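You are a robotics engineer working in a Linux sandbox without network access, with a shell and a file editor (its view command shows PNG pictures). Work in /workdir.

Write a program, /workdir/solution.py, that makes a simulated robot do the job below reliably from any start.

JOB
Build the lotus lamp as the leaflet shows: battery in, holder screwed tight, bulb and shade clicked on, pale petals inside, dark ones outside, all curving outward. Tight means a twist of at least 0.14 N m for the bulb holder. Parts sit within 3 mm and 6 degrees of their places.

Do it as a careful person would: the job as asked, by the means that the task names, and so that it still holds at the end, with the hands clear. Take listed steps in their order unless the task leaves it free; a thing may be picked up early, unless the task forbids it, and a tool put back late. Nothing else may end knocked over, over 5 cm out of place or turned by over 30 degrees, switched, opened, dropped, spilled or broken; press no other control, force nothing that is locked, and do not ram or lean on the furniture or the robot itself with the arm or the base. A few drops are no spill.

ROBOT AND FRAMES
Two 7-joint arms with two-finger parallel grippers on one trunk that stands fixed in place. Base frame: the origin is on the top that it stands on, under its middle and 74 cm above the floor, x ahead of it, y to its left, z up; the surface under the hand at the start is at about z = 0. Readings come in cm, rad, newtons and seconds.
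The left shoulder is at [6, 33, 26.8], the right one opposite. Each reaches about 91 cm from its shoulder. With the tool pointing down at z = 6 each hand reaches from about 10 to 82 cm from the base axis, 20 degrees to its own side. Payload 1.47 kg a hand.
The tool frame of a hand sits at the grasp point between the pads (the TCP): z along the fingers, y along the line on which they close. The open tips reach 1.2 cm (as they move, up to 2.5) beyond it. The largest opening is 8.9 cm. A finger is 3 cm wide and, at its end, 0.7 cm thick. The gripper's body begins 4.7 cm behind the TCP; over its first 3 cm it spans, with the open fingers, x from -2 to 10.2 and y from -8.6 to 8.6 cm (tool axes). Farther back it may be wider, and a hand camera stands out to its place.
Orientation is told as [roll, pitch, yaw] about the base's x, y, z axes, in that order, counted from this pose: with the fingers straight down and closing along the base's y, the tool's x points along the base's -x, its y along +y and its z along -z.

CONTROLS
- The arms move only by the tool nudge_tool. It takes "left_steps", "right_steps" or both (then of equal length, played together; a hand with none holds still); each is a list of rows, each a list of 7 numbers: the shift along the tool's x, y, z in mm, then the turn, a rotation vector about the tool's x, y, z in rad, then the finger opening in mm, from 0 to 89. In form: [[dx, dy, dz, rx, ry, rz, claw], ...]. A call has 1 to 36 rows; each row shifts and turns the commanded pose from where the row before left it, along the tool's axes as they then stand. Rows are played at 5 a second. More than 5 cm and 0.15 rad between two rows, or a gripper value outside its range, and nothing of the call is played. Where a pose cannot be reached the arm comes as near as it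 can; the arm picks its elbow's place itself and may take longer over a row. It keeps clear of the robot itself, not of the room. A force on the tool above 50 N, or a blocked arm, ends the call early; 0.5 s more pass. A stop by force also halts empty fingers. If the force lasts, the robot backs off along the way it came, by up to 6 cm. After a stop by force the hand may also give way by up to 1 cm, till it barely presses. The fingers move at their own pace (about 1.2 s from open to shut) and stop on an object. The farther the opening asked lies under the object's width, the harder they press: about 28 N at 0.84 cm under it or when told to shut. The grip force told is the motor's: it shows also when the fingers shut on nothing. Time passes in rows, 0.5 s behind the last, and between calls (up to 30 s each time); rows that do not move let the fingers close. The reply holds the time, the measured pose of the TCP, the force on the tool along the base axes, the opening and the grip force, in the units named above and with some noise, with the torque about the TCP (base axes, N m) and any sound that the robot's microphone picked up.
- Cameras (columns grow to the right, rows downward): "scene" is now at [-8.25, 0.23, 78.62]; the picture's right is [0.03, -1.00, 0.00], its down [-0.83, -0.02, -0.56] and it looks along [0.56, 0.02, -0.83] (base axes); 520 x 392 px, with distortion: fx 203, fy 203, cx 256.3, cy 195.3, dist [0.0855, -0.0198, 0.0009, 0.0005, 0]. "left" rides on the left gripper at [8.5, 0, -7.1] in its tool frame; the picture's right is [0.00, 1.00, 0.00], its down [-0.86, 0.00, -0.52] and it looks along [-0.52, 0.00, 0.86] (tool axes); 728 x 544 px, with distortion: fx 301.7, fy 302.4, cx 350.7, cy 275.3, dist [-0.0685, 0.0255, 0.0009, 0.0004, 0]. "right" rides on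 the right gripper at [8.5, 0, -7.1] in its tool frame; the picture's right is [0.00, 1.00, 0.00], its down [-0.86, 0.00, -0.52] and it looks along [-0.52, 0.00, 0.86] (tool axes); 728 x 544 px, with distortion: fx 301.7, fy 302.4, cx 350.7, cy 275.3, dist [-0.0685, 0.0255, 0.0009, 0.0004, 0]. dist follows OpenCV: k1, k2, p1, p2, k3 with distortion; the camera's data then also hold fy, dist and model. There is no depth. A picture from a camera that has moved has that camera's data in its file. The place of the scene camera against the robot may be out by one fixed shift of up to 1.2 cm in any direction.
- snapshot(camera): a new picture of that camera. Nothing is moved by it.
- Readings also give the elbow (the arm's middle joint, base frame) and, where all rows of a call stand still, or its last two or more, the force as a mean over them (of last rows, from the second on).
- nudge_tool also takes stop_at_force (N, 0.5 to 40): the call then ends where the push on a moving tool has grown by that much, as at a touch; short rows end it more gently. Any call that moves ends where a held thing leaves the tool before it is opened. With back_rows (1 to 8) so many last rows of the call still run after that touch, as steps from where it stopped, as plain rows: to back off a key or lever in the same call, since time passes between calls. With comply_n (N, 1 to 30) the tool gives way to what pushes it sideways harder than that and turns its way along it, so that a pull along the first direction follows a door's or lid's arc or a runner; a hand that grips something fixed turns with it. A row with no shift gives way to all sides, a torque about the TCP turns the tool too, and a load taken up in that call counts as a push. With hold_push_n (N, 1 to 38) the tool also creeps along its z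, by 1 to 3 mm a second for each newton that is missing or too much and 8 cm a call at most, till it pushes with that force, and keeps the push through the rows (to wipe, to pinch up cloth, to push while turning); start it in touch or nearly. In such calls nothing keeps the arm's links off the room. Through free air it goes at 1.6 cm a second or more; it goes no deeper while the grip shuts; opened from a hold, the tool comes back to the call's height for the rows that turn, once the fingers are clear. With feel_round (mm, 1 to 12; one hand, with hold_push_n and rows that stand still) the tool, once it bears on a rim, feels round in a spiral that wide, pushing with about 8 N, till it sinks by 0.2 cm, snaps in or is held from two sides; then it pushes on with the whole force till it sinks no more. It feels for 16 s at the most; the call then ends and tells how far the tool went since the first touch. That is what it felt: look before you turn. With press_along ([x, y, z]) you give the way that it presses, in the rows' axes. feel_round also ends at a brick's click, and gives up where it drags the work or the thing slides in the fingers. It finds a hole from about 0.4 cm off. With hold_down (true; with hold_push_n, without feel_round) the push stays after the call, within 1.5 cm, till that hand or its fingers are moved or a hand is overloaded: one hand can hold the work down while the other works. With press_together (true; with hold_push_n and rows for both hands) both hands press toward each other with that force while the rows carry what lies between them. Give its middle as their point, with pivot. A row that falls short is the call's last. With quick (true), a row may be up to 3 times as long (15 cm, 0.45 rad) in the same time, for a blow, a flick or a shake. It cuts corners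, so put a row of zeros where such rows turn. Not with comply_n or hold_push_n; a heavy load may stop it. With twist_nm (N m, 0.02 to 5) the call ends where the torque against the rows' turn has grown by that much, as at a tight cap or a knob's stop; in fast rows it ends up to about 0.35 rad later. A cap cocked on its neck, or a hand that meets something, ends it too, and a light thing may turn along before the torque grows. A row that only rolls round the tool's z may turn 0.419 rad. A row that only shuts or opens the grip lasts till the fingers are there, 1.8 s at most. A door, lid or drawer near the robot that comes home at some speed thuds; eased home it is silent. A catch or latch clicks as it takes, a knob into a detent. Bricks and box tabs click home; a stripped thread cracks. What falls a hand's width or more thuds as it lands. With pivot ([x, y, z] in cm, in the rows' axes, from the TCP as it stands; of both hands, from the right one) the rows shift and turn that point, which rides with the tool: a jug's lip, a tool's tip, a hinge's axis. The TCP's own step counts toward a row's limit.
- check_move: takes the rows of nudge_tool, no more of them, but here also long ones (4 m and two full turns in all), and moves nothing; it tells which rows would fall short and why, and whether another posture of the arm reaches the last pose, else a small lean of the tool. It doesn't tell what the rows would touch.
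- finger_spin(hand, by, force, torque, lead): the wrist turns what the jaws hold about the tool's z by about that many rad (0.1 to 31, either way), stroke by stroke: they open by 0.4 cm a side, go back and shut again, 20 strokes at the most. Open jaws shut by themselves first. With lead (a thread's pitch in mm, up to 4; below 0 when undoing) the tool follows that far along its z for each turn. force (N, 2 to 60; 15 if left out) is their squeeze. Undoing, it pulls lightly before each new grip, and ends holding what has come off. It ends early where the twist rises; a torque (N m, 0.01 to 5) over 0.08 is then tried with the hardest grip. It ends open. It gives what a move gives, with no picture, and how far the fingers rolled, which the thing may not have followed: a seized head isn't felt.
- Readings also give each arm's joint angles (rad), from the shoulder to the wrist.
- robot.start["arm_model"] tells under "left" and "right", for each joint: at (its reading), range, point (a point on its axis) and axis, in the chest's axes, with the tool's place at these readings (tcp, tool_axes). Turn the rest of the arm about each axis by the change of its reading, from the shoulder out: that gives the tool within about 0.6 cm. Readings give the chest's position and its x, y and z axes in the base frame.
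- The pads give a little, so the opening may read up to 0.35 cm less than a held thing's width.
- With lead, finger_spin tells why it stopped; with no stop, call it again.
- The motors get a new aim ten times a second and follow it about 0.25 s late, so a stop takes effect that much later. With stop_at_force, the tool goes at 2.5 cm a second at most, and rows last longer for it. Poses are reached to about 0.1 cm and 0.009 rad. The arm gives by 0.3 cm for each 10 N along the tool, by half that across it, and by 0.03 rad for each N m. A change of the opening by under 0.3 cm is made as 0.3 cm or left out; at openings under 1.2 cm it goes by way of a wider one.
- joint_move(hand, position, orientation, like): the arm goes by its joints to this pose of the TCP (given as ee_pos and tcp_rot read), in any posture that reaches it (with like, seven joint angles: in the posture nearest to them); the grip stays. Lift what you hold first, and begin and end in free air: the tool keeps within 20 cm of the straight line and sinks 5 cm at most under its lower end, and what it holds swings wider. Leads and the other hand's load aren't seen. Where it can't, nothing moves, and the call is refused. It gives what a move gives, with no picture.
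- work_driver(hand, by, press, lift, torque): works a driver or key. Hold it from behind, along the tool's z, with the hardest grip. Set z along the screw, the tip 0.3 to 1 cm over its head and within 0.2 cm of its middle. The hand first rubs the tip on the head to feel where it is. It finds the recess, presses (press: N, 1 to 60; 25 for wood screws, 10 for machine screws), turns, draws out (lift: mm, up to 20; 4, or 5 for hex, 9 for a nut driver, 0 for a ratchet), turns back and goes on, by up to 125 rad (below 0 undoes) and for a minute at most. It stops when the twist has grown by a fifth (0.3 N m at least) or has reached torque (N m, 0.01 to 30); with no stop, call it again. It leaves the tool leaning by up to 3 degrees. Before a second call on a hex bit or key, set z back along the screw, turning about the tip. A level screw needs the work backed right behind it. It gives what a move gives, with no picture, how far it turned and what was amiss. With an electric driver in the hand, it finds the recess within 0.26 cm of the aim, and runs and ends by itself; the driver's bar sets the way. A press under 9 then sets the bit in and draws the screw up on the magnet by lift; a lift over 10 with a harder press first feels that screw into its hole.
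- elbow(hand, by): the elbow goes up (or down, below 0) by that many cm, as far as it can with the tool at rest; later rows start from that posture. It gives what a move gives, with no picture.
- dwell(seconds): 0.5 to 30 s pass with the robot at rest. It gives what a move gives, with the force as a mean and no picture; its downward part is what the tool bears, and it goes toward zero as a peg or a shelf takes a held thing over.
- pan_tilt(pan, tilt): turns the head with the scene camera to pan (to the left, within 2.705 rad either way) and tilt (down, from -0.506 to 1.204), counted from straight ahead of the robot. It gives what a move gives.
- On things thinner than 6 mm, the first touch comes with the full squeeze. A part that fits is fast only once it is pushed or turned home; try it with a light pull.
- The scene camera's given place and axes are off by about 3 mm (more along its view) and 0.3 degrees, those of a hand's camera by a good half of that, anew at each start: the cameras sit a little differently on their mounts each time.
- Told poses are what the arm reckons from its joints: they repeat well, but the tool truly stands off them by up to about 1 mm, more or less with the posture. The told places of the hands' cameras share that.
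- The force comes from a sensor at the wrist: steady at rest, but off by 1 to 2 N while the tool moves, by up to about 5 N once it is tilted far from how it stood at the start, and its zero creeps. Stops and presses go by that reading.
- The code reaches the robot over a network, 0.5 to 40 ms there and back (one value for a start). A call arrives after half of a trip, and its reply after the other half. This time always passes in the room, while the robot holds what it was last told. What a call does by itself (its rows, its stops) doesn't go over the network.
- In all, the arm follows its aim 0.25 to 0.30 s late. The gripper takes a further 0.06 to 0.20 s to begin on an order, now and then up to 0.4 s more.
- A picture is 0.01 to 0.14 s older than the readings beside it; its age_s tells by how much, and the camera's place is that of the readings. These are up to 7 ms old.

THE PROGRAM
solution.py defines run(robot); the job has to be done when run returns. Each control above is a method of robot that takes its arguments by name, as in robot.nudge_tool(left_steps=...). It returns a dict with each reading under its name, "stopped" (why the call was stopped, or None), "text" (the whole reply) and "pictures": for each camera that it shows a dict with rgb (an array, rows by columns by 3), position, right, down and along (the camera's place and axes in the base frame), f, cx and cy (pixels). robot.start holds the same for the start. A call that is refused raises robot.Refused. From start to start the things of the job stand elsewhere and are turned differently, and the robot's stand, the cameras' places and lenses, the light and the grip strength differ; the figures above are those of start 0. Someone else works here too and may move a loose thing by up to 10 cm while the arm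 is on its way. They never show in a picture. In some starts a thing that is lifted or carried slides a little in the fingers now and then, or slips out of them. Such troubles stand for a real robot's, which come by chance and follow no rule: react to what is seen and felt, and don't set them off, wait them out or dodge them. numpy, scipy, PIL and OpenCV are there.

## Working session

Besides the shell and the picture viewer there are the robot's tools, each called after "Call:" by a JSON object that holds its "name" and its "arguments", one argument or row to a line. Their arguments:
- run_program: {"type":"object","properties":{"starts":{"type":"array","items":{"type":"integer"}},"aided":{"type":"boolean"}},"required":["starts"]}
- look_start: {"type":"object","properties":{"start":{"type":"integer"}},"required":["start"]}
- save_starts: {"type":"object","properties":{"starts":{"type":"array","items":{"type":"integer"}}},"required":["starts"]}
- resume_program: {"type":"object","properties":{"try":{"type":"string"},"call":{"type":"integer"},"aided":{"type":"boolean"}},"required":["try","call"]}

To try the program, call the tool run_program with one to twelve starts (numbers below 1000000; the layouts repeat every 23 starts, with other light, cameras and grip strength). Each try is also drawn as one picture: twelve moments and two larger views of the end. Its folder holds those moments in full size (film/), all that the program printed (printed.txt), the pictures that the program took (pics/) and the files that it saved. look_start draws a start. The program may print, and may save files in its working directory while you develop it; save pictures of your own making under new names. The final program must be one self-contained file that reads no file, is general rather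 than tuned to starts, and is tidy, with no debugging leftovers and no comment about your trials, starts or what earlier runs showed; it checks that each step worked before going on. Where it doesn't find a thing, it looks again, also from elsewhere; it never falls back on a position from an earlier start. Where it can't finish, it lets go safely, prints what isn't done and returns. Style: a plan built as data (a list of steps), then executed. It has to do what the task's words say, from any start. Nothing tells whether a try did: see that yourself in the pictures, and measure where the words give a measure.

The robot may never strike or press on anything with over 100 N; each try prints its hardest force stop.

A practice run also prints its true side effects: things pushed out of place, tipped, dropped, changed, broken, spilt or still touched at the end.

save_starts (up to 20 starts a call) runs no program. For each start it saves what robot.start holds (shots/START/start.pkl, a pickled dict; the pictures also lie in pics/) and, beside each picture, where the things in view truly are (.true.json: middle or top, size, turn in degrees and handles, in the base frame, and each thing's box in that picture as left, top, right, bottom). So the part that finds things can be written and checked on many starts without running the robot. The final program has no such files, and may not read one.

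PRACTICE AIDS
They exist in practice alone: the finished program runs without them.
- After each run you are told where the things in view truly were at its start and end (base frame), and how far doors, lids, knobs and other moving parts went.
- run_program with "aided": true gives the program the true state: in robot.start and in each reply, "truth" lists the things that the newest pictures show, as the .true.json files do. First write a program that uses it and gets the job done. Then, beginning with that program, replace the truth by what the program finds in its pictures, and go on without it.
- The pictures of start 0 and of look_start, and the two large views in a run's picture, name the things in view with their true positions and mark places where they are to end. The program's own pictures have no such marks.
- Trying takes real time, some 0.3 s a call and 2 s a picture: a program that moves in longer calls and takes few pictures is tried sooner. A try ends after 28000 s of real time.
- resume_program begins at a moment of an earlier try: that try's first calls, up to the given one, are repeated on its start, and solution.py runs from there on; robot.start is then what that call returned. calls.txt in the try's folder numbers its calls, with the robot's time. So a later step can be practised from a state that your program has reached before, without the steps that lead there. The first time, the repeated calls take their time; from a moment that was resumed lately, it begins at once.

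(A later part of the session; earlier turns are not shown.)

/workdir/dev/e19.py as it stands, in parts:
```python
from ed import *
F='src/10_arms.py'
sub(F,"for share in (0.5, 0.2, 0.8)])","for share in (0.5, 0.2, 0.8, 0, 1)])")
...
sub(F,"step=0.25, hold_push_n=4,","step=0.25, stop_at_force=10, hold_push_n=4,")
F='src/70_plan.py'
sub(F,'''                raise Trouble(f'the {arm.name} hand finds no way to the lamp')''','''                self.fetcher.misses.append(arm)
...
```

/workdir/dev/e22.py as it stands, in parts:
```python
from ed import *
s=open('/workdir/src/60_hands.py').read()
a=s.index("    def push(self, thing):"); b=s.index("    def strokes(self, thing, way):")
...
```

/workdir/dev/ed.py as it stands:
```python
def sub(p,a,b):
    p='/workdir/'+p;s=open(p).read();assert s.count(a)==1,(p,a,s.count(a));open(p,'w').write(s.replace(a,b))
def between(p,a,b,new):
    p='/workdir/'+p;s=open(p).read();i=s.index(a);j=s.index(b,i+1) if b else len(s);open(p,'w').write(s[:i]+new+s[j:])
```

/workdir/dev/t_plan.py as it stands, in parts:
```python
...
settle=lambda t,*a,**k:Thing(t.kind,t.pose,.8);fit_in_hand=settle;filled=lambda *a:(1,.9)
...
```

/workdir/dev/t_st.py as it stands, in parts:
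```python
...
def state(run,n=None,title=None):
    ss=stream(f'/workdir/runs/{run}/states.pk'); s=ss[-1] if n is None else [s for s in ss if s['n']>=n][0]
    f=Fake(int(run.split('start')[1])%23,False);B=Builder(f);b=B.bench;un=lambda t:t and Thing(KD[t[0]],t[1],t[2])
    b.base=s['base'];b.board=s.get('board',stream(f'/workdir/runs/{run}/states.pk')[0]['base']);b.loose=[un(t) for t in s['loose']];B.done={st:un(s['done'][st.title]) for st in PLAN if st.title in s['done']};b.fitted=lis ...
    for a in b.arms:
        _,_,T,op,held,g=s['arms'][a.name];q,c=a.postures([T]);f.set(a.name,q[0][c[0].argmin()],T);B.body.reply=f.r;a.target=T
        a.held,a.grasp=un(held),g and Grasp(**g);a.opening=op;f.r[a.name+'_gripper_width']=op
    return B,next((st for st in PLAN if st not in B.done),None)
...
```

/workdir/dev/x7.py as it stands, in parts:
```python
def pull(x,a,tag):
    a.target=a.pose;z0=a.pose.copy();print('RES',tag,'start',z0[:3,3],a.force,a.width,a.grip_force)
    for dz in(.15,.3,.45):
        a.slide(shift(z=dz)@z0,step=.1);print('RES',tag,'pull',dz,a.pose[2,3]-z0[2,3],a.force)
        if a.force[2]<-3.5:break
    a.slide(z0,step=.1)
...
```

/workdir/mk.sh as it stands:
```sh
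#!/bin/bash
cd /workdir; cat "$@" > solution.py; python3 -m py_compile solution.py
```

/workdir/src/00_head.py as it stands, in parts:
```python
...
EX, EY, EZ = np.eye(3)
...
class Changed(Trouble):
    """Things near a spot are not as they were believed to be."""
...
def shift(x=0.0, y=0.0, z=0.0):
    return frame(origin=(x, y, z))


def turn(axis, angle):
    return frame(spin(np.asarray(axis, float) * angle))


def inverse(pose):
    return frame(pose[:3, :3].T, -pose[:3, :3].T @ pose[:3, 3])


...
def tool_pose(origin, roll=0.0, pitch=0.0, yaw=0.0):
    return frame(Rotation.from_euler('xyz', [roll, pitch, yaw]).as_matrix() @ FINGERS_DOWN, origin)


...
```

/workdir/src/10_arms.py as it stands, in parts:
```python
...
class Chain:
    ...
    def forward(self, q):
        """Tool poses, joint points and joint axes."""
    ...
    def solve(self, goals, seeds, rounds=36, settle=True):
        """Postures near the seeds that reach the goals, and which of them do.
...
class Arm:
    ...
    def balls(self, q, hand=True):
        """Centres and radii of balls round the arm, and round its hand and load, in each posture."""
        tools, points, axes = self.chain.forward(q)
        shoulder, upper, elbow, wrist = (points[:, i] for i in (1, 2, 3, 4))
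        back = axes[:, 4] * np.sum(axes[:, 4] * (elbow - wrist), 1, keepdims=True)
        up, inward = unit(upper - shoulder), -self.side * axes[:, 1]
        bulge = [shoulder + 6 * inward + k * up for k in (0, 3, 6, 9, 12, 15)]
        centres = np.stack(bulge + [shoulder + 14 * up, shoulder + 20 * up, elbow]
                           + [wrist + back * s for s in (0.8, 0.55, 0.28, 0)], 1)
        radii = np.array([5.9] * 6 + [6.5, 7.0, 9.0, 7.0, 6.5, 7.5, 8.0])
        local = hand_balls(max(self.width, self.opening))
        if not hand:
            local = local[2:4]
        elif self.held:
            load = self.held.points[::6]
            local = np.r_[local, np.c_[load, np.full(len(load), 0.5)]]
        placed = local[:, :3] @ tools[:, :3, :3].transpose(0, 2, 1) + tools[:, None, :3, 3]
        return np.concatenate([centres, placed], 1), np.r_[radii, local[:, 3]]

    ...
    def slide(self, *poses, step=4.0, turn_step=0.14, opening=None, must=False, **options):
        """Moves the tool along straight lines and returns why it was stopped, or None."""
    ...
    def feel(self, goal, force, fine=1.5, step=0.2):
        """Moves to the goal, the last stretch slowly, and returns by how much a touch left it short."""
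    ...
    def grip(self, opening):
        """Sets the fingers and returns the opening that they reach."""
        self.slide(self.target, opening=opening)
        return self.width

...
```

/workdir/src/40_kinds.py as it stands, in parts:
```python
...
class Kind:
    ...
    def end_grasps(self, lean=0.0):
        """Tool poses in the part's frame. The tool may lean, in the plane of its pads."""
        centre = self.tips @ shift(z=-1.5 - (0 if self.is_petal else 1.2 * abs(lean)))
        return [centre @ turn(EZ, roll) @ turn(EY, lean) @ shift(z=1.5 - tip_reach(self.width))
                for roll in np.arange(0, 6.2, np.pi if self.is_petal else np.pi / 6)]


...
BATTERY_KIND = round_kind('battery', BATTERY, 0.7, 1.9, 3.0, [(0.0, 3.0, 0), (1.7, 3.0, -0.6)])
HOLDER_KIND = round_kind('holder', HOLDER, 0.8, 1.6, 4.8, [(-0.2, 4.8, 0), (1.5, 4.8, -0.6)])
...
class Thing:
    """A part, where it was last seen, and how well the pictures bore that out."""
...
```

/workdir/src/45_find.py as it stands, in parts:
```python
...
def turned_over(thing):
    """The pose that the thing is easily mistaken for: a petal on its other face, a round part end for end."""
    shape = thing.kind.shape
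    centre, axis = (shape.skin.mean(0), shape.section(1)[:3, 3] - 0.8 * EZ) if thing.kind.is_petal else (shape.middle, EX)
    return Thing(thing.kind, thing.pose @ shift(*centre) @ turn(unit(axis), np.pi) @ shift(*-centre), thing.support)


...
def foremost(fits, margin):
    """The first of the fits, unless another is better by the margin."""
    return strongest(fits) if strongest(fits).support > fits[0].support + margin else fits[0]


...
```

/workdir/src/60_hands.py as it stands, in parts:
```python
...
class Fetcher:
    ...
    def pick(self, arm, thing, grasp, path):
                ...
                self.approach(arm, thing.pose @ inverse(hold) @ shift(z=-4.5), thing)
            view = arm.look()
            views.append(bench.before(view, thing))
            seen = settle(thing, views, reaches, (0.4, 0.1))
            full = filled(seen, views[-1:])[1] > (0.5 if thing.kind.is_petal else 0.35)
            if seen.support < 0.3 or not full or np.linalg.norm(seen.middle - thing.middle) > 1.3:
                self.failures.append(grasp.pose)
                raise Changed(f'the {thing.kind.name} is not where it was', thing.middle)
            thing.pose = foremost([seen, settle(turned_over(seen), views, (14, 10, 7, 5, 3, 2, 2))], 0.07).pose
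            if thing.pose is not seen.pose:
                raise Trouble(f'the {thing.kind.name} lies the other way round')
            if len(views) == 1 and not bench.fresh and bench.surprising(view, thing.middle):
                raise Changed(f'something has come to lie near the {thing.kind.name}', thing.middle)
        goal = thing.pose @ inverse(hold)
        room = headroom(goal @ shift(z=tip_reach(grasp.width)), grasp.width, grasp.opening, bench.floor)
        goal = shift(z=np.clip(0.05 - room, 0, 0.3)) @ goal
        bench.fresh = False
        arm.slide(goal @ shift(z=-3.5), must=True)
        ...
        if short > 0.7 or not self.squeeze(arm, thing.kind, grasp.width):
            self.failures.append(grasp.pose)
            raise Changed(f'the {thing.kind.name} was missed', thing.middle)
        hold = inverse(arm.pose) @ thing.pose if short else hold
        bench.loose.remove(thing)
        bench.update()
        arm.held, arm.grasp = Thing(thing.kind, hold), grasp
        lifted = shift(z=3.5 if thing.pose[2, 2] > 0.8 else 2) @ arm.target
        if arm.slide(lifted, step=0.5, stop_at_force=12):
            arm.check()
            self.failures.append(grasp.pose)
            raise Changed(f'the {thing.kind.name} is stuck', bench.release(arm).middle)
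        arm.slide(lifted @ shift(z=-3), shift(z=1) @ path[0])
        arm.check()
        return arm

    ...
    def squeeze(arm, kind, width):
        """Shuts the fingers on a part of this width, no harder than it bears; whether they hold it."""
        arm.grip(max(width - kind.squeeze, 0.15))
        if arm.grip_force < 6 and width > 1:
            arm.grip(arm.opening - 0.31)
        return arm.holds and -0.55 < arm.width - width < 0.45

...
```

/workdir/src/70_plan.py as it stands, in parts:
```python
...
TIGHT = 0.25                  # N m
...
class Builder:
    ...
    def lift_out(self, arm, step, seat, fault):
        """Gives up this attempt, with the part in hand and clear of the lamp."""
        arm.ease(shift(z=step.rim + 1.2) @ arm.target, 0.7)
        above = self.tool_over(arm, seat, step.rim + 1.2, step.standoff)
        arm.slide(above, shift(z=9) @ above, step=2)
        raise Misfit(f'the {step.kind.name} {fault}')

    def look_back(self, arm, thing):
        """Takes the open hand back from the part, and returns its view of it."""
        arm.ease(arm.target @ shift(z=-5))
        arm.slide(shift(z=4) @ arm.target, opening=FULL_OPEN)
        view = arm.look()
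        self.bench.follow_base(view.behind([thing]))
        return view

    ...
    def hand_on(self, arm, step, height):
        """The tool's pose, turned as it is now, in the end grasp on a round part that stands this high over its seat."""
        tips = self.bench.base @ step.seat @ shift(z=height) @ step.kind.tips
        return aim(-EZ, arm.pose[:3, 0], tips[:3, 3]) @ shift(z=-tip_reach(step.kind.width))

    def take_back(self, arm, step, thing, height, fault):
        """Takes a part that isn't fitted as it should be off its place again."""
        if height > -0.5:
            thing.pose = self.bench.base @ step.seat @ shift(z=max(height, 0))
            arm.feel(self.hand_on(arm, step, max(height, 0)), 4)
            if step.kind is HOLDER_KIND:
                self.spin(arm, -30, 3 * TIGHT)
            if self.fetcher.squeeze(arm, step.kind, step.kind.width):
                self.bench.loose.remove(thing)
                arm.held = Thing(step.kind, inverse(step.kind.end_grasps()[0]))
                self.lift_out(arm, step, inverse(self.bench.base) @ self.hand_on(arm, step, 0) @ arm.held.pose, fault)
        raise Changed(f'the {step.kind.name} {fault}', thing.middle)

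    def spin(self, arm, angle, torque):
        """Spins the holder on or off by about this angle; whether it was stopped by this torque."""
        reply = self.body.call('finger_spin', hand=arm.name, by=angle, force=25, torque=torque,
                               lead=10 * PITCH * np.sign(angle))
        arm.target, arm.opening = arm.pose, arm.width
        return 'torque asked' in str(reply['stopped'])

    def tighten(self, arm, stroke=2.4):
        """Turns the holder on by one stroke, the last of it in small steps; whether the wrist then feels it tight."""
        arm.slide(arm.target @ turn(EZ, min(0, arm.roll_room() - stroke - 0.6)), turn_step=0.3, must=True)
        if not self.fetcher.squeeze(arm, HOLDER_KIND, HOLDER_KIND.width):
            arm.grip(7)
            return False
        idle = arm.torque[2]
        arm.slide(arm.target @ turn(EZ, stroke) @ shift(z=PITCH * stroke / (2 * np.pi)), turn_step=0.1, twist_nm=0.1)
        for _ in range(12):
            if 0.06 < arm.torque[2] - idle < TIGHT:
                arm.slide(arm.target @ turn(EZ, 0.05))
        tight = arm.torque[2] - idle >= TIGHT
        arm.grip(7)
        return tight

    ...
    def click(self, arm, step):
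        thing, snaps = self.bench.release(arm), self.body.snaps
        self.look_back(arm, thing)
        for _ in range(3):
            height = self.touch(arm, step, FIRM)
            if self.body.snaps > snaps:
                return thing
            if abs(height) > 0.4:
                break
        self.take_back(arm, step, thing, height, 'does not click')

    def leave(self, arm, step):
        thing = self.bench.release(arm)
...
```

```bash
cd /workdir; sed -n 5100,5113p runs/040_start130/log.txt | cut -c1-220; sed -n 1828,1845p runs/040_start130/log.txt | cut -c1-220;  grep -i -B3 -E "leant|leans|blocked" runs/030_start0/log.txt | cut -c1-420; cat dev/t_st.py; cat dev/fake.py
```

```text
RES   best_of s0.35 fill0.63 d[-0.3  -0.23 -0.96] r[-5. 15.  0.] 
RES   best_of s0.36 fill0.63 d[-0.31 -0.24 -1.01] r[12. -3.  0.] 
RES   best_of s0.32 fill0.57 d[-0.12 -0.18 -0.44] r[11. 11. -0.] 
RES   best_of s0.37 fill0.57 d[0.   0.   0.01] r[ 0. 19.  0.] 
RES stock [42.88  1.77] [0, 0, 1, 1, 6, 8] cpu277 mem274
battery in: no battery is to be seen
RES !!!! Missing no battery is to be seen 
#264 t473.4 nudge L [39.94, 38.06, 28.06] [0.004, 0.009, -1.878] F[0.7, 0.1, 0.3] w8.88 g0.0 T-0.03  
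#265 t474.9 joint R [30.24, -7.37, 24.0] [0.002, 0.245, -3.142] F[0.2, 0.2, 0.3] w8.88 g0.0 q[ 1.  -0.5 -0.1  2.5 -0.3  1.   1.1]  
#266 snap right cpu277
#267 t476.5 nudge R [31.3, -20.11, 23.88] [0.051, 0.266, 2.53] F[0.5, 0.7, 0.7] w8.88 g0.1 T-0.05  
#268 snap right cpu277
#269 t478.8 joint R [48.71, -11.38, 48.31] [-1.178, 0.349, 2.48] F[0.4, -0.1, -0.9] w8.88 g0.1 q[ 0.6 -0.6 -0.1  2.4  0.9  0.3  0.1]  
#270 t481.9 joint R [48.19, -24.34, 51.76] [-1.475, 0.426, 2.05] F[0.6, -0.6, -0.8] w8.88 g0.0 q[ 0.6 -0.8 -0.2  2.4  1.7 -0.1 -0.7]  the right forearm leant on something, up to 55 N | hardest press of base, trunk or arm
RES   pick s0.70 fill0.84 d[0.01 0.01 0.05] r[-0. -0. -0.] err[-0.12 -0.27  0.01] dtilt-2 dyaw1
RES   pick s0.54 fill0.80 d[-0.09 -0.25 -0.07] r[ 27. -16. -34.] err[-0.16 -0.67 -0.36] dtilt62 dyaw-179
#60 t95.5 nudge L [48.05, 15.07, 6.79] [0.028, 0.028, 0.401] F[0.7, -0.3, 0.2] w6.48 g0.0 T-0.01  
#61 t98.5 nudge L [47.95, 15.1, 3.26] [0.028, 0.026, 0.402] F[0.4, -0.1, 0.0] w6.48 g0.0 T0.0 {'stop_at_force': 4} 
RES   feel short0.00 F[ 0.4 -0.1  0. ]
#62 t99.8 nudge L [47.96, 15.09, 3.29] [0.026, 0.026, 0.401] F[0.6, -0.5, 0.7] w5.04 g7.1 T0.0  
RES   squeeze True w5.04/5.08 g7.1
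#63 t101.2 nudge L [47.93, 15.15, 5.23] [0.026, 0.026, 0.401] F[0.1, 0.0, -0.3] w5.04 g7.5 T-0.01 {'stop_at_force': 12} 
#64 t102.3 nudge L [47.91, 15.18, 15.18] [-0.002, 0.002, 0.41] F[0.5, -0.3, -0.3] w5.04 g7.9 T-0.03  
RES put_down {}
#65 t107.7 joint L [58.89, 12.61, 15.27] [0.002, 0.004, -2.213] F[0.6, -0.1, 0.1] w5.04 g7.5 q[ 1.1  0.5 -0.8  1.7  0.4  1.1  1. ]  
#66 t108.6 nudge L [58.87, 12.62, 7.25] [0.0, 0.004, -2.215] F[0.4, -0.6, 0.1] w5.04 g7.5 T0.0  
#67 t109.8 nudge L [58.76, 12.55, 6.56] [0.003, 0.003, -2.215] F[0.3, -0.2, 0.6] w5.04 g7.5 T-0.02 {'stop_at_force': 3} stopped in row 3 (left hand): the force on the tool changed by as much as was asked; the commanded p
RES   feel short3.31 F[ 0.3 -0.2  0.6]
battery in: something is in the way of laying the dark petal down
RES !!!! Changed something is in the way of laying the dark petal down 
#68 t111.8 nudge L [58.86, 12.58, 14.55] [-0.002, -0.002, -2.215] F[0.3, 0.0, -0.1] w5.04 g7.9 T-0.01  
#69 t113.1 joint L [56.81, 18.53, 19.41] [0.011, 0.01, -2.257] F[2.7, 7.0, 3.2] w4.68 g0.2 q[ 1.   0.3 -0.8  1.9  0.2  1.1  1. ]  stopped (left hand): the held thing left the tool; the commanded pose is now the measured 
#130 snap right cpu27
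RES   bring.steady 1v s0.53 foot[-0.05  0.01  0.05] r[ 1.  1. 60.] 
RES   bring.steady 1v s0.49 foot[-0.02  0.01  0.01] r[ 0.  0. 60.] 
#131 t206.2 nudge R [44.06, -3.13, 11.47] [0.0, -0.012, 1.0] F[0.0, 0.2, -0.5] w4.8 g21.7  the right upper arm leant on something, up to 13 N
"""load a logged state into the fake robot"""
src=open('/workdir/dev/t_plan.py').read().split("V='v'")[0]; exec(src); V=True; G=[]
def state(run,n=None,title=None):
    ss=stream(f'/workdir/runs/{run}/states.pk'); s=ss[-1] if n is None else [s for s in ss if s['n']>=n][0]
    f=Fake(int(run.split('start')[1])%23,False);B=Builder(f);b=B.bench;un=lambda t:t and Thing(KD[t[0]],t[1],t[2])
    b.base=s['base'];b.board=s.get('board',stream(f'/workdir/runs/{run}/states.pk')[0]['base']);b.loose=[un(t) for t in s['loose']];B.done={st:un(s['done'][st.title]) for st in PLAN if st.title in s['done']};b.fitted=list(B.done.values());b.surveyed=b.fresh=True;b.update()
    for a in b.arms:
        _,_,T,op,held,g=s['arms'][a.name];q,c=a.postures([T]);f.set(a.name,q[0][c[0].argmin()],T);B.body.reply=f.r;a.target=T
        a.held,a.grasp=un(held),g and Grasp(**g);a.opening=op;f.r[a.name+'_gripper_width']=op
    return B,next((st for st in PLAN if st not in B.done),None)
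def diagnose(B,st):
    b=B.bench
    for t in b.loose:
        if t.kind is st.kind:
            gp=list(grasp_poses(t,b.floor));gs=rank_grasps(t,b.solids(t),b.floor)
            print(t.kind.name,t.middle,'axis',t.pose[:3,2],'low',t.points[:,2].min().round(2),'poses',len(gp),'ranked',len(gs),'second',sum(g.by_end or next(second_grasps(t.kind,g),None) is not None for g in gs),'covers',len(covering(t,b.loose)))
            if gs: print('   merits',np.round([g.merit for g in gs[:5]],2),'reach',[np.isfinite(a.postures([g.pose for g in gs[:60]])[1].min(1)).sum() for a in b.arms])
from off import *
class Fake:
    """kinematics only"""
    class Refused(Exception): pass
    def __init__(s,n,verbose=True):
        s.start=pk(f'/workdir/shots/{n}/start.pkl');s.r=dict(s.start);s.b=Body(s);s.t=0;s.v=verbose;s.cmd={h:a.pose for h,a in s.b.arms.items()};s.calls=0
    def set(s,h,q,T):
        s.r=dict(s.r);s.cmd[h]=T;s.r[h+'_joint angles']=q;s.r[h+'_ee_pos']=T[:3,3];s.r[h+'_tcp_rot']=Rotation.from_matrix(T[:3,:3]@FINGERS_DOWN).as_euler('xyz');s.r['stopped']=None;s.calls+=1
    def joint_move(s,hand,position,orientation,like):
        q=np.array(like);dt=.9+np.max(abs(q-s.r[hand+'_joint angles'])*[1.4,1.4,1.4,1.4,1,1,1]);s.t+=dt;s.set(hand,q,tool_pose(position,*orientation))
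        if s.v:print(f'{s.t:.0f} J',hand[0],np.array(position),q)
        return s.r
    def nudge_tool(s,left_steps=None,right_steps=None,**k):
        h='left' if left_steps else 'right';rows=left_steps or right_steps;T=s.cmd[h];q=np.array(s.r[h+'_joint angles'])[None];ch=s.b.arms[h].chain
        for r in rows:
            T=T@frame(spin(r[3:6]),np.array(r[:3])/10);q,ok=ch.solve(T,q,4,False)
        s.t+=.5+.2*len(rows);s.set(h,q[0],T);s.r[h+'_gripper_width']=rows[-1][6]/10
        if s.v:print(f'{s.t:.0f} n',h[0],T[:3,3],q[0],'' if ok[0] else 'SHORT')
        return s.r
    def snapshot(s,camera):
        p=dict(s.start['pictures'][camera]);C=s.cmd[camera]@CAMERA;p.update(position=C[:3,3],right=C[:3,0],down=C[:3,1],along=C[:3,2]);return {'pictures':{camera:p}}
if __name__=='__main__':
    for n in(0,1):
        f=Fake(n,n==1);body=Body(f);b=Bench(body);b.base=shift(44,-3 if n==0 else 2);b.update();t=time.time();vs=b.survey();print(len(vs),f.t,time.time()-t)
        g=lattice((24,68,12),(-52,52,27),(2,0,1));g[:,1]+=b.base[1,3];print(sum((v.sees(g)&(np.linalg.norm(g-v.place,axis=1)<38)).astype(int) for v in vs).reshape(12,27)[::-1,::-1])
```

View /workdir/runs/040_start130/film.png

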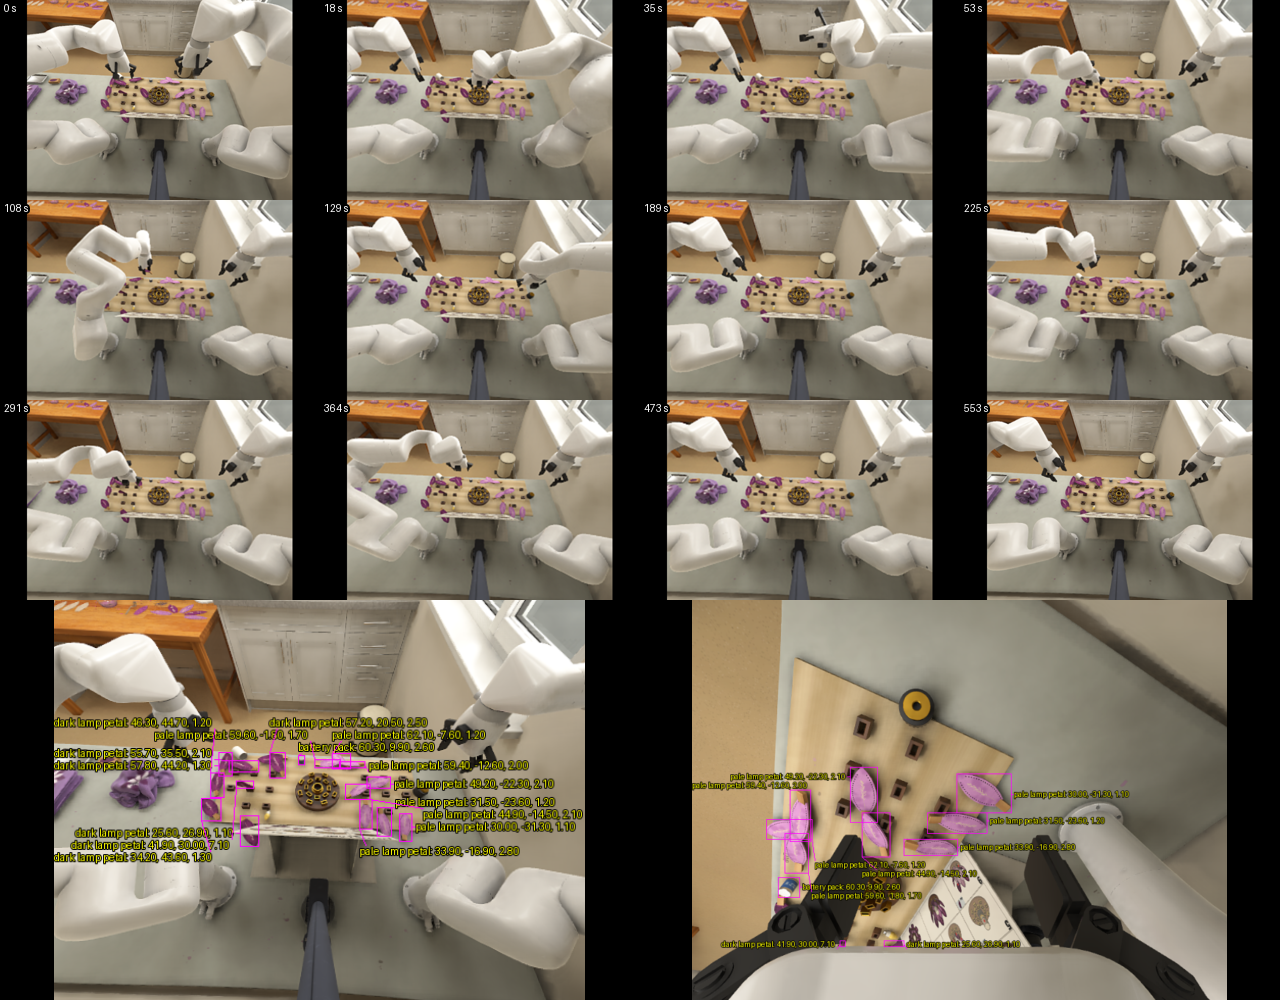

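```bash
cd /workdir/dev; cat > t_42.py <<'E'
from t_st import *
B,st=state('040_start130');a=B.body.arms['right'];b=B.bench
print(B.body.corner)
T=tool_pose([48.19, -24.34, 51.76],-1.475, 0.426, 2.05)
q,ok=a.chain.solve(T,np.array([[0.6,-0.8,-0.2,2.4,1.7,-0.1,-0.7]]),10,False);print(q,ok)
c,r=a.balls(q)
for x,y in zip(c[0],r): print(x,y,(x-B.body.corner).min()-y, B.body.obstacles.query(x)[0]-y)
print(a.chain.forward(q)[1])
print(a.chain.low,a.chain.high)
E
python3 t_42.py; grep -E "^ *27[01]|^ *269" ../runs/040_start130/calls.txt | cut -c1-400; sed -n 5114,5135p ../runs/040_start130/log.txt | cut -c1-200
```

```text
[-18.71 -57.44   1.  ]
[[ 0.61 -0.81 -0.18  2.44  1.73 -0.06 -0.71]] [ True]
[  2.53 -28.11  26.78] 5.9 15.340539771943126 8.040835353867735
[  0.76 -29.36  28.85] 5.9 13.56631090081907 10.348658516035533
[ -1.01 -30.61  30.92] 5.9 11.792082029695015 12.853424134749892
[ -2.79 -31.86  32.99] 5.9 10.01785315857096 15.486045216096064
[ -4.56 -33.11  35.06] 5.9 8.243624287446906 18.204666419429884
[ -6.34 -34.36  37.13] 5.9 6.46939541632285 20.98320956283078
[ -2.29 -38.85  36.44] 6.5 9.917083669486928 20.388507005931835
[ -5.84 -41.35  40.58] 7.0 5.868625927238819 25.378177695508043
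[ -7.9  -43.92  50.74] 9.0 1.807747934350477 31.46070854097583
[ -0.97 -41.24  57.94] 7.0 9.19401279784671 33.799612719850835
[  6.52 -37.14  57.35] 6.5 13.797574843525574 29.652211861685416
[ 14.61 -32.71  56.71] 7.5 17.22942185285875 25.446174198108515
[ 23.01 -28.11  56.05] 8.0 21.325411344019074 24.192728024929572
[ 41.16 -27.65  52.44] 4.4 25.38908772801227 27.31589144110162
[ 37.37 -29.43  52.81] 4.8 23.208769871402033 26.578985195715287
[ 31.96 -31.97  53.33] 5.0 20.465458647673124 26.86649472740518
[ 26.55 -34.51  53.85] 6.5 16.42214742394421 26.94108641343108
[ 44.99 -34.59  56.02] 3.2 19.64378447751174 26.57357354091929
[ 40.58 -33.45  54.99] 2.5 21.48835144293119 27.3697610890698
[ 47.67 -22.31  56.25] 1.9 33.220847860567964 36.12483631965577
[ 45.44 -23.05  57.09] 2.0 32.38989791230814 36.04821887051633
[ 43.16 -23.61  58.3 ] 1.9 31.92259055903788 36.61352659939156
[ 41.68 -25.75  55.62] 2.6 29.085756286873178 32.610849082214116
[ 48.71 -26.36  47.27] 1.9 29.17069363457622 27.406201296297017
[ 46.62 -27.67  46.85] 2.0 27.766994603852915 25.986183521071105
[ 44.57 -29.14  46.06] 1.9 26.399652978140047 24.429133772972737
[ 42.44 -28.7   49.09] 2.6 26.140189577061 26.008286479341727
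[[[  5.99 -33.01  26.78]
  [  5.99 -33.01  26.78]
  [-11.34 -45.23  47.  ]
  [ -7.9  -43.92  50.74]
  [ 23.01 -28.11  56.05]
  [ 23.01 -28.11  56.05]
  [ 34.68 -30.68  53.07]]]
[ 0.1  -1.92 -2.95  0.55 -2.95 -1.56 -2.95] [2.95 1.96 2.95 3.06 2.95 3.01 2.95]
269 478.8 s joint_move
270 481.9 s joint_move
271 485.1 s joint_move
battery in: the right arm was stopped on its way: stopped (right hand): the arm was blocked (forearm on something outside); the commanded pose is now the measured one
RES !!!! Trouble the right arm was stopped on its way: stopped (right hand): the arm was blocked (forearm on something outside); the commanded pose is now the measured one 
battery in: no battery is to be seen
RES !!!! Missing no battery is to be seen 
#271 t485.1 joint R [31.47, -14.91, 23.86] [-0.061, 0.267, -2.49] F[0.2, 0.4, 0.0] w8.88 g0.1 q[ 0.7 -0.8 -0.1  2.7  0.   0.9 -0.1]  hardest press of base, trunk or arm so far: 53 N | stops so far: 1
#272 snap right cpu278
#273 t487.4 joint R [31.35, -24.1, 23.88] [0.056, 0.263, 2.529] F[0.2, 0.3, 0.4] w8.88 g0.1 q[ 0.6 -0.8 -0.1  2.7 -0.3  1.2  1.3]  hardest press of base, trunk or arm so far: 53 N | stops so far: 1
#274 snap right cpu278
#275 t489.9 joint R [55.92, -25.47, 52.46] [-1.202, 0.459, 2.408] F[0.5, -0.3, -0.8] w8.88 g0.1 q[ 0.5 -0.5 -0.4  2.2  0.9  0.5 -0.1]  hardest press of base, trunk or arm so far: 53 N | stops so far: 
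#276 t492.8 joint R [31.34, -38.07, 23.96] [0.056, 0.269, 2.529] F[0.2, 0.6, 0.6] w8.88 g0.1 q[ 1.1 -0.6 -0.7  2.4  2.5 -1.2 -1.8]  hardest press of base, trunk or arm so far: 53 N | stops so far: 1
#277 snap right cpu278
#278 t494.4 joint R [41.1, -35.44, 23.44] [0.005, 0.34, -3.138] F[-0.2, 0.5, 0.3] w8.88 g0.0 q[ 1.3 -0.5 -1.   2.2  2.5 -0.9 -2.5]  hardest press of base, trunk or arm so far: 53 N | stops so far: 1
#279 snap right cpu278
#280 t495.8 nudge R [41.1, -19.27, 23.43] [0.003, 0.342, 3.142] F[-0.3, 0.5, 0.5] w8.88 g0.3 T-0.06  hardest press of base, trunk or arm so far: 53 N | stops so far: 1
#281 snap right cpu278
#282 t499.0 joint R [57.23, -6.35, 43.56] [-0.583, 0.993, -3.1] F[0.3, -0.2, -0.9] w8.88 g0.1 q[ 1.  -0.3 -0.4  2.2  0.7  0.1 -0.5]  hardest press of base, trunk or arm so far: 53 N | stops so far: 1
#283 t501.0 joint R [42.38, -5.92, 23.49] [0.002, 0.342, -2.47] F[0.0, 0.5, -0.3] w8.88 g0.1 q[ 1.5 -0.4 -0.8  2.4 -0.5  0.7  0.3]  hardest press of base, trunk or arm so far: 53 N | stops so far: 1
#284 snap right cpu278
#285 t502.6 nudge R [52.08, -11.35, 23.0] [0.0, 0.431, 3.142] F[-0.1, 1.0, 0.4] w8.88 g0.1 T-0.09  hardest press of base, trunk or arm so far: 53 N | stops so far: 1
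#286 snap right cpu278
#287 t504.2 nudge R [53.08, -24.17, 23.07] [-0.061, 0.41, 2.489] F[0.1, 0.6, 0.5] w8.88 g0.1 T-0.05  hardest press of base, trunk or arm so far: 53 N | stops so far: 1
#288 snap right cpu279
```

```bash
cd /workdir/dev; cat > e23.py <<'E'
from ed import sub
sub('src/70_plan.py','''            if 0.06 < arm.torque[2] - idle < TIGHT:
                arm.slide(arm.target @ turn(EZ, 0.05))
        tight = arm.torque[2] - idle >= TIGHT
''','''            if 0.06 < idle - arm.torque[2] < TIGHT:
                arm.slide(arm.target @ turn(EZ, 0.05))
        tight = idle - arm.torque[2] >= TIGHT
''')
sub('src/70_plan.py','''        """Takes a part that isn't fitted as it should be off its place again."""
        if height > -0.5:
            thing.pose = self.bench.base @ step.seat @ shift(z=max(height, 0))
            arm.feel(self.hand_on(arm, step, max(height, 0)), 4)
            if step.kind is HOLDER_KIND:
                self.spin(arm, -30, 3 * TIGHT)
            if self.fetcher.squeeze(arm, step.kind, step.kind.width):
                self.bench.loose.remove(thing)
                arm.held = Thing(step.kind, inverse(step.kind.end_grasps()[0]))
                self.lift_out(arm, step, inverse(self.bench.base) @ self.hand_on(arm, step, 0) @ arm.held.pose, fault)
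        raise Changed(f'the {step.kind.name} {fault}', thing.middle)
''','''        """Takes a part that seems not to be fitted off its place again; returns only if it resists a light pull."""
        if height < -0.5:
            raise Changed(f'the {step.kind.name} {fault}', thing.middle)
        thing.pose = self.bench.base @ step.seat @ shift(z=max(height, 0))
        arm.feel(self.hand_on(arm, step, max(height, 0)), 4)
        if step.kind is HOLDER_KIND:
            self.spin(arm, -30, 3 * TIGHT)
        if not self.fetcher.squeeze(arm, step.kind, step.kind.width):
            raise Changed(f'the {step.kind.name} {fault}', thing.middle)
        if not arm.slide(shift(z=1) @ arm.target, step=0.2, stop_at_force=5):
            self.bench.loose.remove(thing)
            arm.held = Thing(step.kind, inverse(step.kind.end_grasps()[0]))
            self.lift_out(arm, step, inverse(self.bench.base) @ self.hand_on(arm, step, 0) @ arm.held.pose, fault)
        arm.check_free = None
''')
E
echo skip
```

```text
skip
```

```bash
cd /workdir/dev; cat ed.py; cat > e23.py <<'E'
from ed import sub
sub('src/70_plan.py','''            if 0.06 < arm.torque[2] - idle < TIGHT:
                arm.slide(arm.target @ turn(EZ, 0.05))
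        tight = arm.torque[2] - idle >= TIGHT
''','''            if 0.06 < idle - arm.torque[2] < TIGHT:
                arm.slide(arm.target @ turn(EZ, 0.05))
        tight = idle - arm.torque[2] >= TIGHT
''')
sub('src/70_plan.py','''        """Takes a part that isn't fitted as it should be off its place again."""
        if height > -0.5:
            thing.pose = self.bench.base @ step.seat @ shift(z=max(height, 0))
            arm.feel(self.hand_on(arm, step, max(height, 0)), 4)
            if step.kind is HOLDER_KIND:
                self.spin(arm, -30, 3 * TIGHT)
            if self.fetcher.squeeze(arm, step.kind, step.kind.width):
                self.bench.loose.remove(thing)
                arm.held = Thing(step.kind, inverse(step.kind.end_grasps()[0]))
                self.lift_out(arm, step, inverse(self.bench.base) @ self.hand_on(arm, step, 0) @ arm.held.pose, fault)
        raise Changed(f'the {step.kind.name} {fault}', thing.middle)
''','''        """Takes a part that isn't fitted as it should be off its place again.

        It returns only if a light pull shows that the part has clicked on after all.
        """
        for _ in range(3 * (height > -0.5)):
            thing.pose = self.bench.base @ step.seat @ shift(z=max(height, 0))
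            arm.feel(self.hand_on(arm, step, max(height, 0)), 4)
            if step.kind is HOLDER_KIND:
                self.spin(arm, -30, 3 * TIGHT)
            if not self.fetcher.squeeze(arm, step.kind, step.kind.width):
                break
            if not arm.slide(shift(z=1) @ arm.target, step=0.2, stop_at_force=5):
                self.bench.loose.remove(thing)
                arm.held = Thing(step.kind, inverse(step.kind.end_grasps()[0]))
                self.lift_out(arm, step, inverse(self.bench.base) @ self.hand_on(arm, step, 0) @ arm.held.pose, fault)
            arm.grip(step.kind.width + 2)
            if step.finish == 'click' and abs(height) < 0.4:
                self.look_back(arm, thing)
                return
        raise Changed(f'the {step.kind.name} {fault}', thing.middle)
''')
sub('src/70_plan.py','''        self.take_back(arm, step, thing, height, 'does not click')
''','''        self.take_back(arm, step, thing, height, 'does not click')
        return thing
''')
sub('src/70_plan.py','''for _ in range(3 * (height > -0.5)):''','''for _ in range(3 if height > -0.5 else 0):''')
sub('src/60_hands.py','''step=0.5, stop_at_force=12)''','''step=0.5, stop_at_force=7)''')
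sub('src/60_hands.py','''            thing.pose = foremost([seen, settle(turned_over(seen), views, (14, 10, 7, 5, 3, 2, 2))], 0.07).pose
''','''            rivals = [] if thing.kind is BATTERY_KIND else [settle(turned_over(seen), views, (14, 10, 7, 5, 3, 2, 2))]
            thing.pose = foremost([seen] + rivals, 0.07).pose
''')
sub('src/10_arms.py','''        centres = np.stack(bulge + [shoulder + 14 * up, shoulder + 20 * up, elbow]
                           + [wrist + back * s for s in (0.8, 0.55, 0.28, 0)], 1)
        radii = np.array([5.9] * 6 + [6.5, 7.0, 9.0, 7.0, 6.5, 7.5, 8.0])
''','''        centres = np.stack(bulge + [shoulder + 14 * up, shoulder + 20 * up, elbow + 4 * axes[:, 3], elbow - 4 * axes[:, 3]]
                           + [wrist + back * s for s in (0.8, 0.55, 0.28, 0)], 1)
        radii = np.array([5.9] * 6 + [6.5, 7.0, 9.0, 9.0, 7.0, 6.5, 7.5, 8.0])
''')
E
python3 e23.py; python3 t_42.py | sed -n 10,13p; cat t_plan.py; python3 t_plan.py 036_start101 037_start112 2>&1 | tail -20
```

```text
def sub(p,a,b):
    p='/workdir/'+p;s=open(p).read();assert s.count(a)==1,(p,a,s.count(a));open(p,'w').write(s.replace(a,b))
def between(p,a,b,new):
    p='/workdir/'+p;s=open(p).read();i=s.index(a);j=s.index(b,i+1) if b else len(s);open(p,'w').write(s[:i]+new+s[j:])
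[ -5.84 -41.35  40.58] 7.0 5.868625927238819 25.378177695508043
[ -9.77 -40.42  51.25] 9.0 -0.06784355276698939 30.795102380031267
[ -6.02 -47.42  50.24] 9.0 1.0186701824912419 32.502863730571875
[ -0.97 -41.24  57.94] 7.0 9.19401279784671 33.799612719850835
import glob,pickle,sys,time
exec(open('/workdir/dev/off.py').read());exec(open('/workdir/dev/fake.py').read().replace('from off import *','').split("if __name__")[0])
KD={k.name:k for k in KINDS}
def layout(r): 
    b,f=pk(f'/workdir/runs/{r}/found.pk');return b,[Thing(KD[n],T,s) for n,T,s in f]
LB=[]
print_upright=lambda *a:LB.pop() if LB else .1
settle=lambda t,*a,**k:Thing(t.kind,t.pose,.8);fit_in_hand=settle;filled=lambda *a:(1,.9)
Bench.follow_base=lambda s,v:True;Bench.surprising=lambda *a:False;Bench.before=lambda s,v,t:v;View.behind=lambda s,t:s;View.balance=lambda s,b:None
def _stock(s,*a): s.fresh=s.surveyed=True;s.update()
Bench.take_stock=_stock
Arm.holds=property(lambda s:s.held is not None)
def _sq(arm,kind,width): arm.grip(width);return True
Fetcher.squeeze=staticmethod(_sq)
def _spin(s,**k): s.r=dict(s.r,stopped='torque asked');s.t+=80;return s.r
Fake.finger_spin=_spin
_t=Builder.touch
def _touch(s,*a): _t(s,*a);s.body.snaps+=1;return 0
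Builder.touch=_touch
_p=Fetcher.pick
def _pick(s,arm,thing,g,path):
    print(f'   pick {arm.name[0]} {thing.kind.name} {thing.middle.round(0)} w{g.width:.1f}/{g.opening:.1f} at {inverse(g.hold)[:3,3].round(1)} tilt {np.arccos(-g.pose[2,2]):.2f} m{g.merit:.2f} t{s.bench.body.robot.t:.0f} cpu{time.process_time():.0f}') if V else 0
    G.append(g.merit);return _p(s,arm,thing,g,path)
Fetcher.pick=_pick
_d=Fetcher.push
def _drag(s,thing):
    got={}
    def search(spot): got['spot']=2*spot-thing.middle
    s.bench.search=search;r=_d(s,thing);del s.bench.search
    print('   drag',thing.kind.name,thing.middle,r,r and got['spot']-thing.middle)
    if r:
        across=thing.pose[:3,0];level=spin(np.cross(across,unit(across*(1,1,0)))*thing.kind.is_petal)
        thing.pose=frame(level,got['spot'])@shift(*-thing.middle)@thing.pose;thing.pose[2,3]-=(thing.points[:,2]-s.bench.floor(thing.points)).min();s.bench.update()
    return r
Fetcher.push=_drag
V='v' in sys.argv
for r in sys.argv[1:]:
    if r=='v':continue
    LB[:]=[-.1,0,0,0];G=[];c0=time.process_time();n=int(r.split('start')[1]);f=Fake(n%23,False);B=Builder(f);B.bench.base,B.bench.loose=layout(r);B.bench.board=B.bench.base;B.bench.take_stock()
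    for st in PLAN:
        if not B.carry_out(st):break
    B.stand_down();print(r,len(B.done),'t',round(f.t),'calls',f.calls,'cpu',round(time.process_time()-c0),'picks',len(G),'worst merits',np.sort(G)[:4])
   drag dark petal [37.12 44.3   1.26] True [-2.5   4.33  0.  ]
036_start101 20 t 1107 calls 656 cpu 58 picks 24 worst merits [0.95 0.95 1.06 1.3 ]
   drag dark petal [46.58 24.59  2.62] True [-1.25  2.17  0.  ]
037_start112 20 t 967 calls 587 cpu 49 picks 21 worst merits [1.15 1.21 1.26 1.36]
```

```bash
cd /workdir
echo 'def subset(P): return P[:4]' > dev/x20.py; ./mk.sh src/*.py dev/devlib.py dev/log.py dev/x20.py
```

```text
(no output)
```

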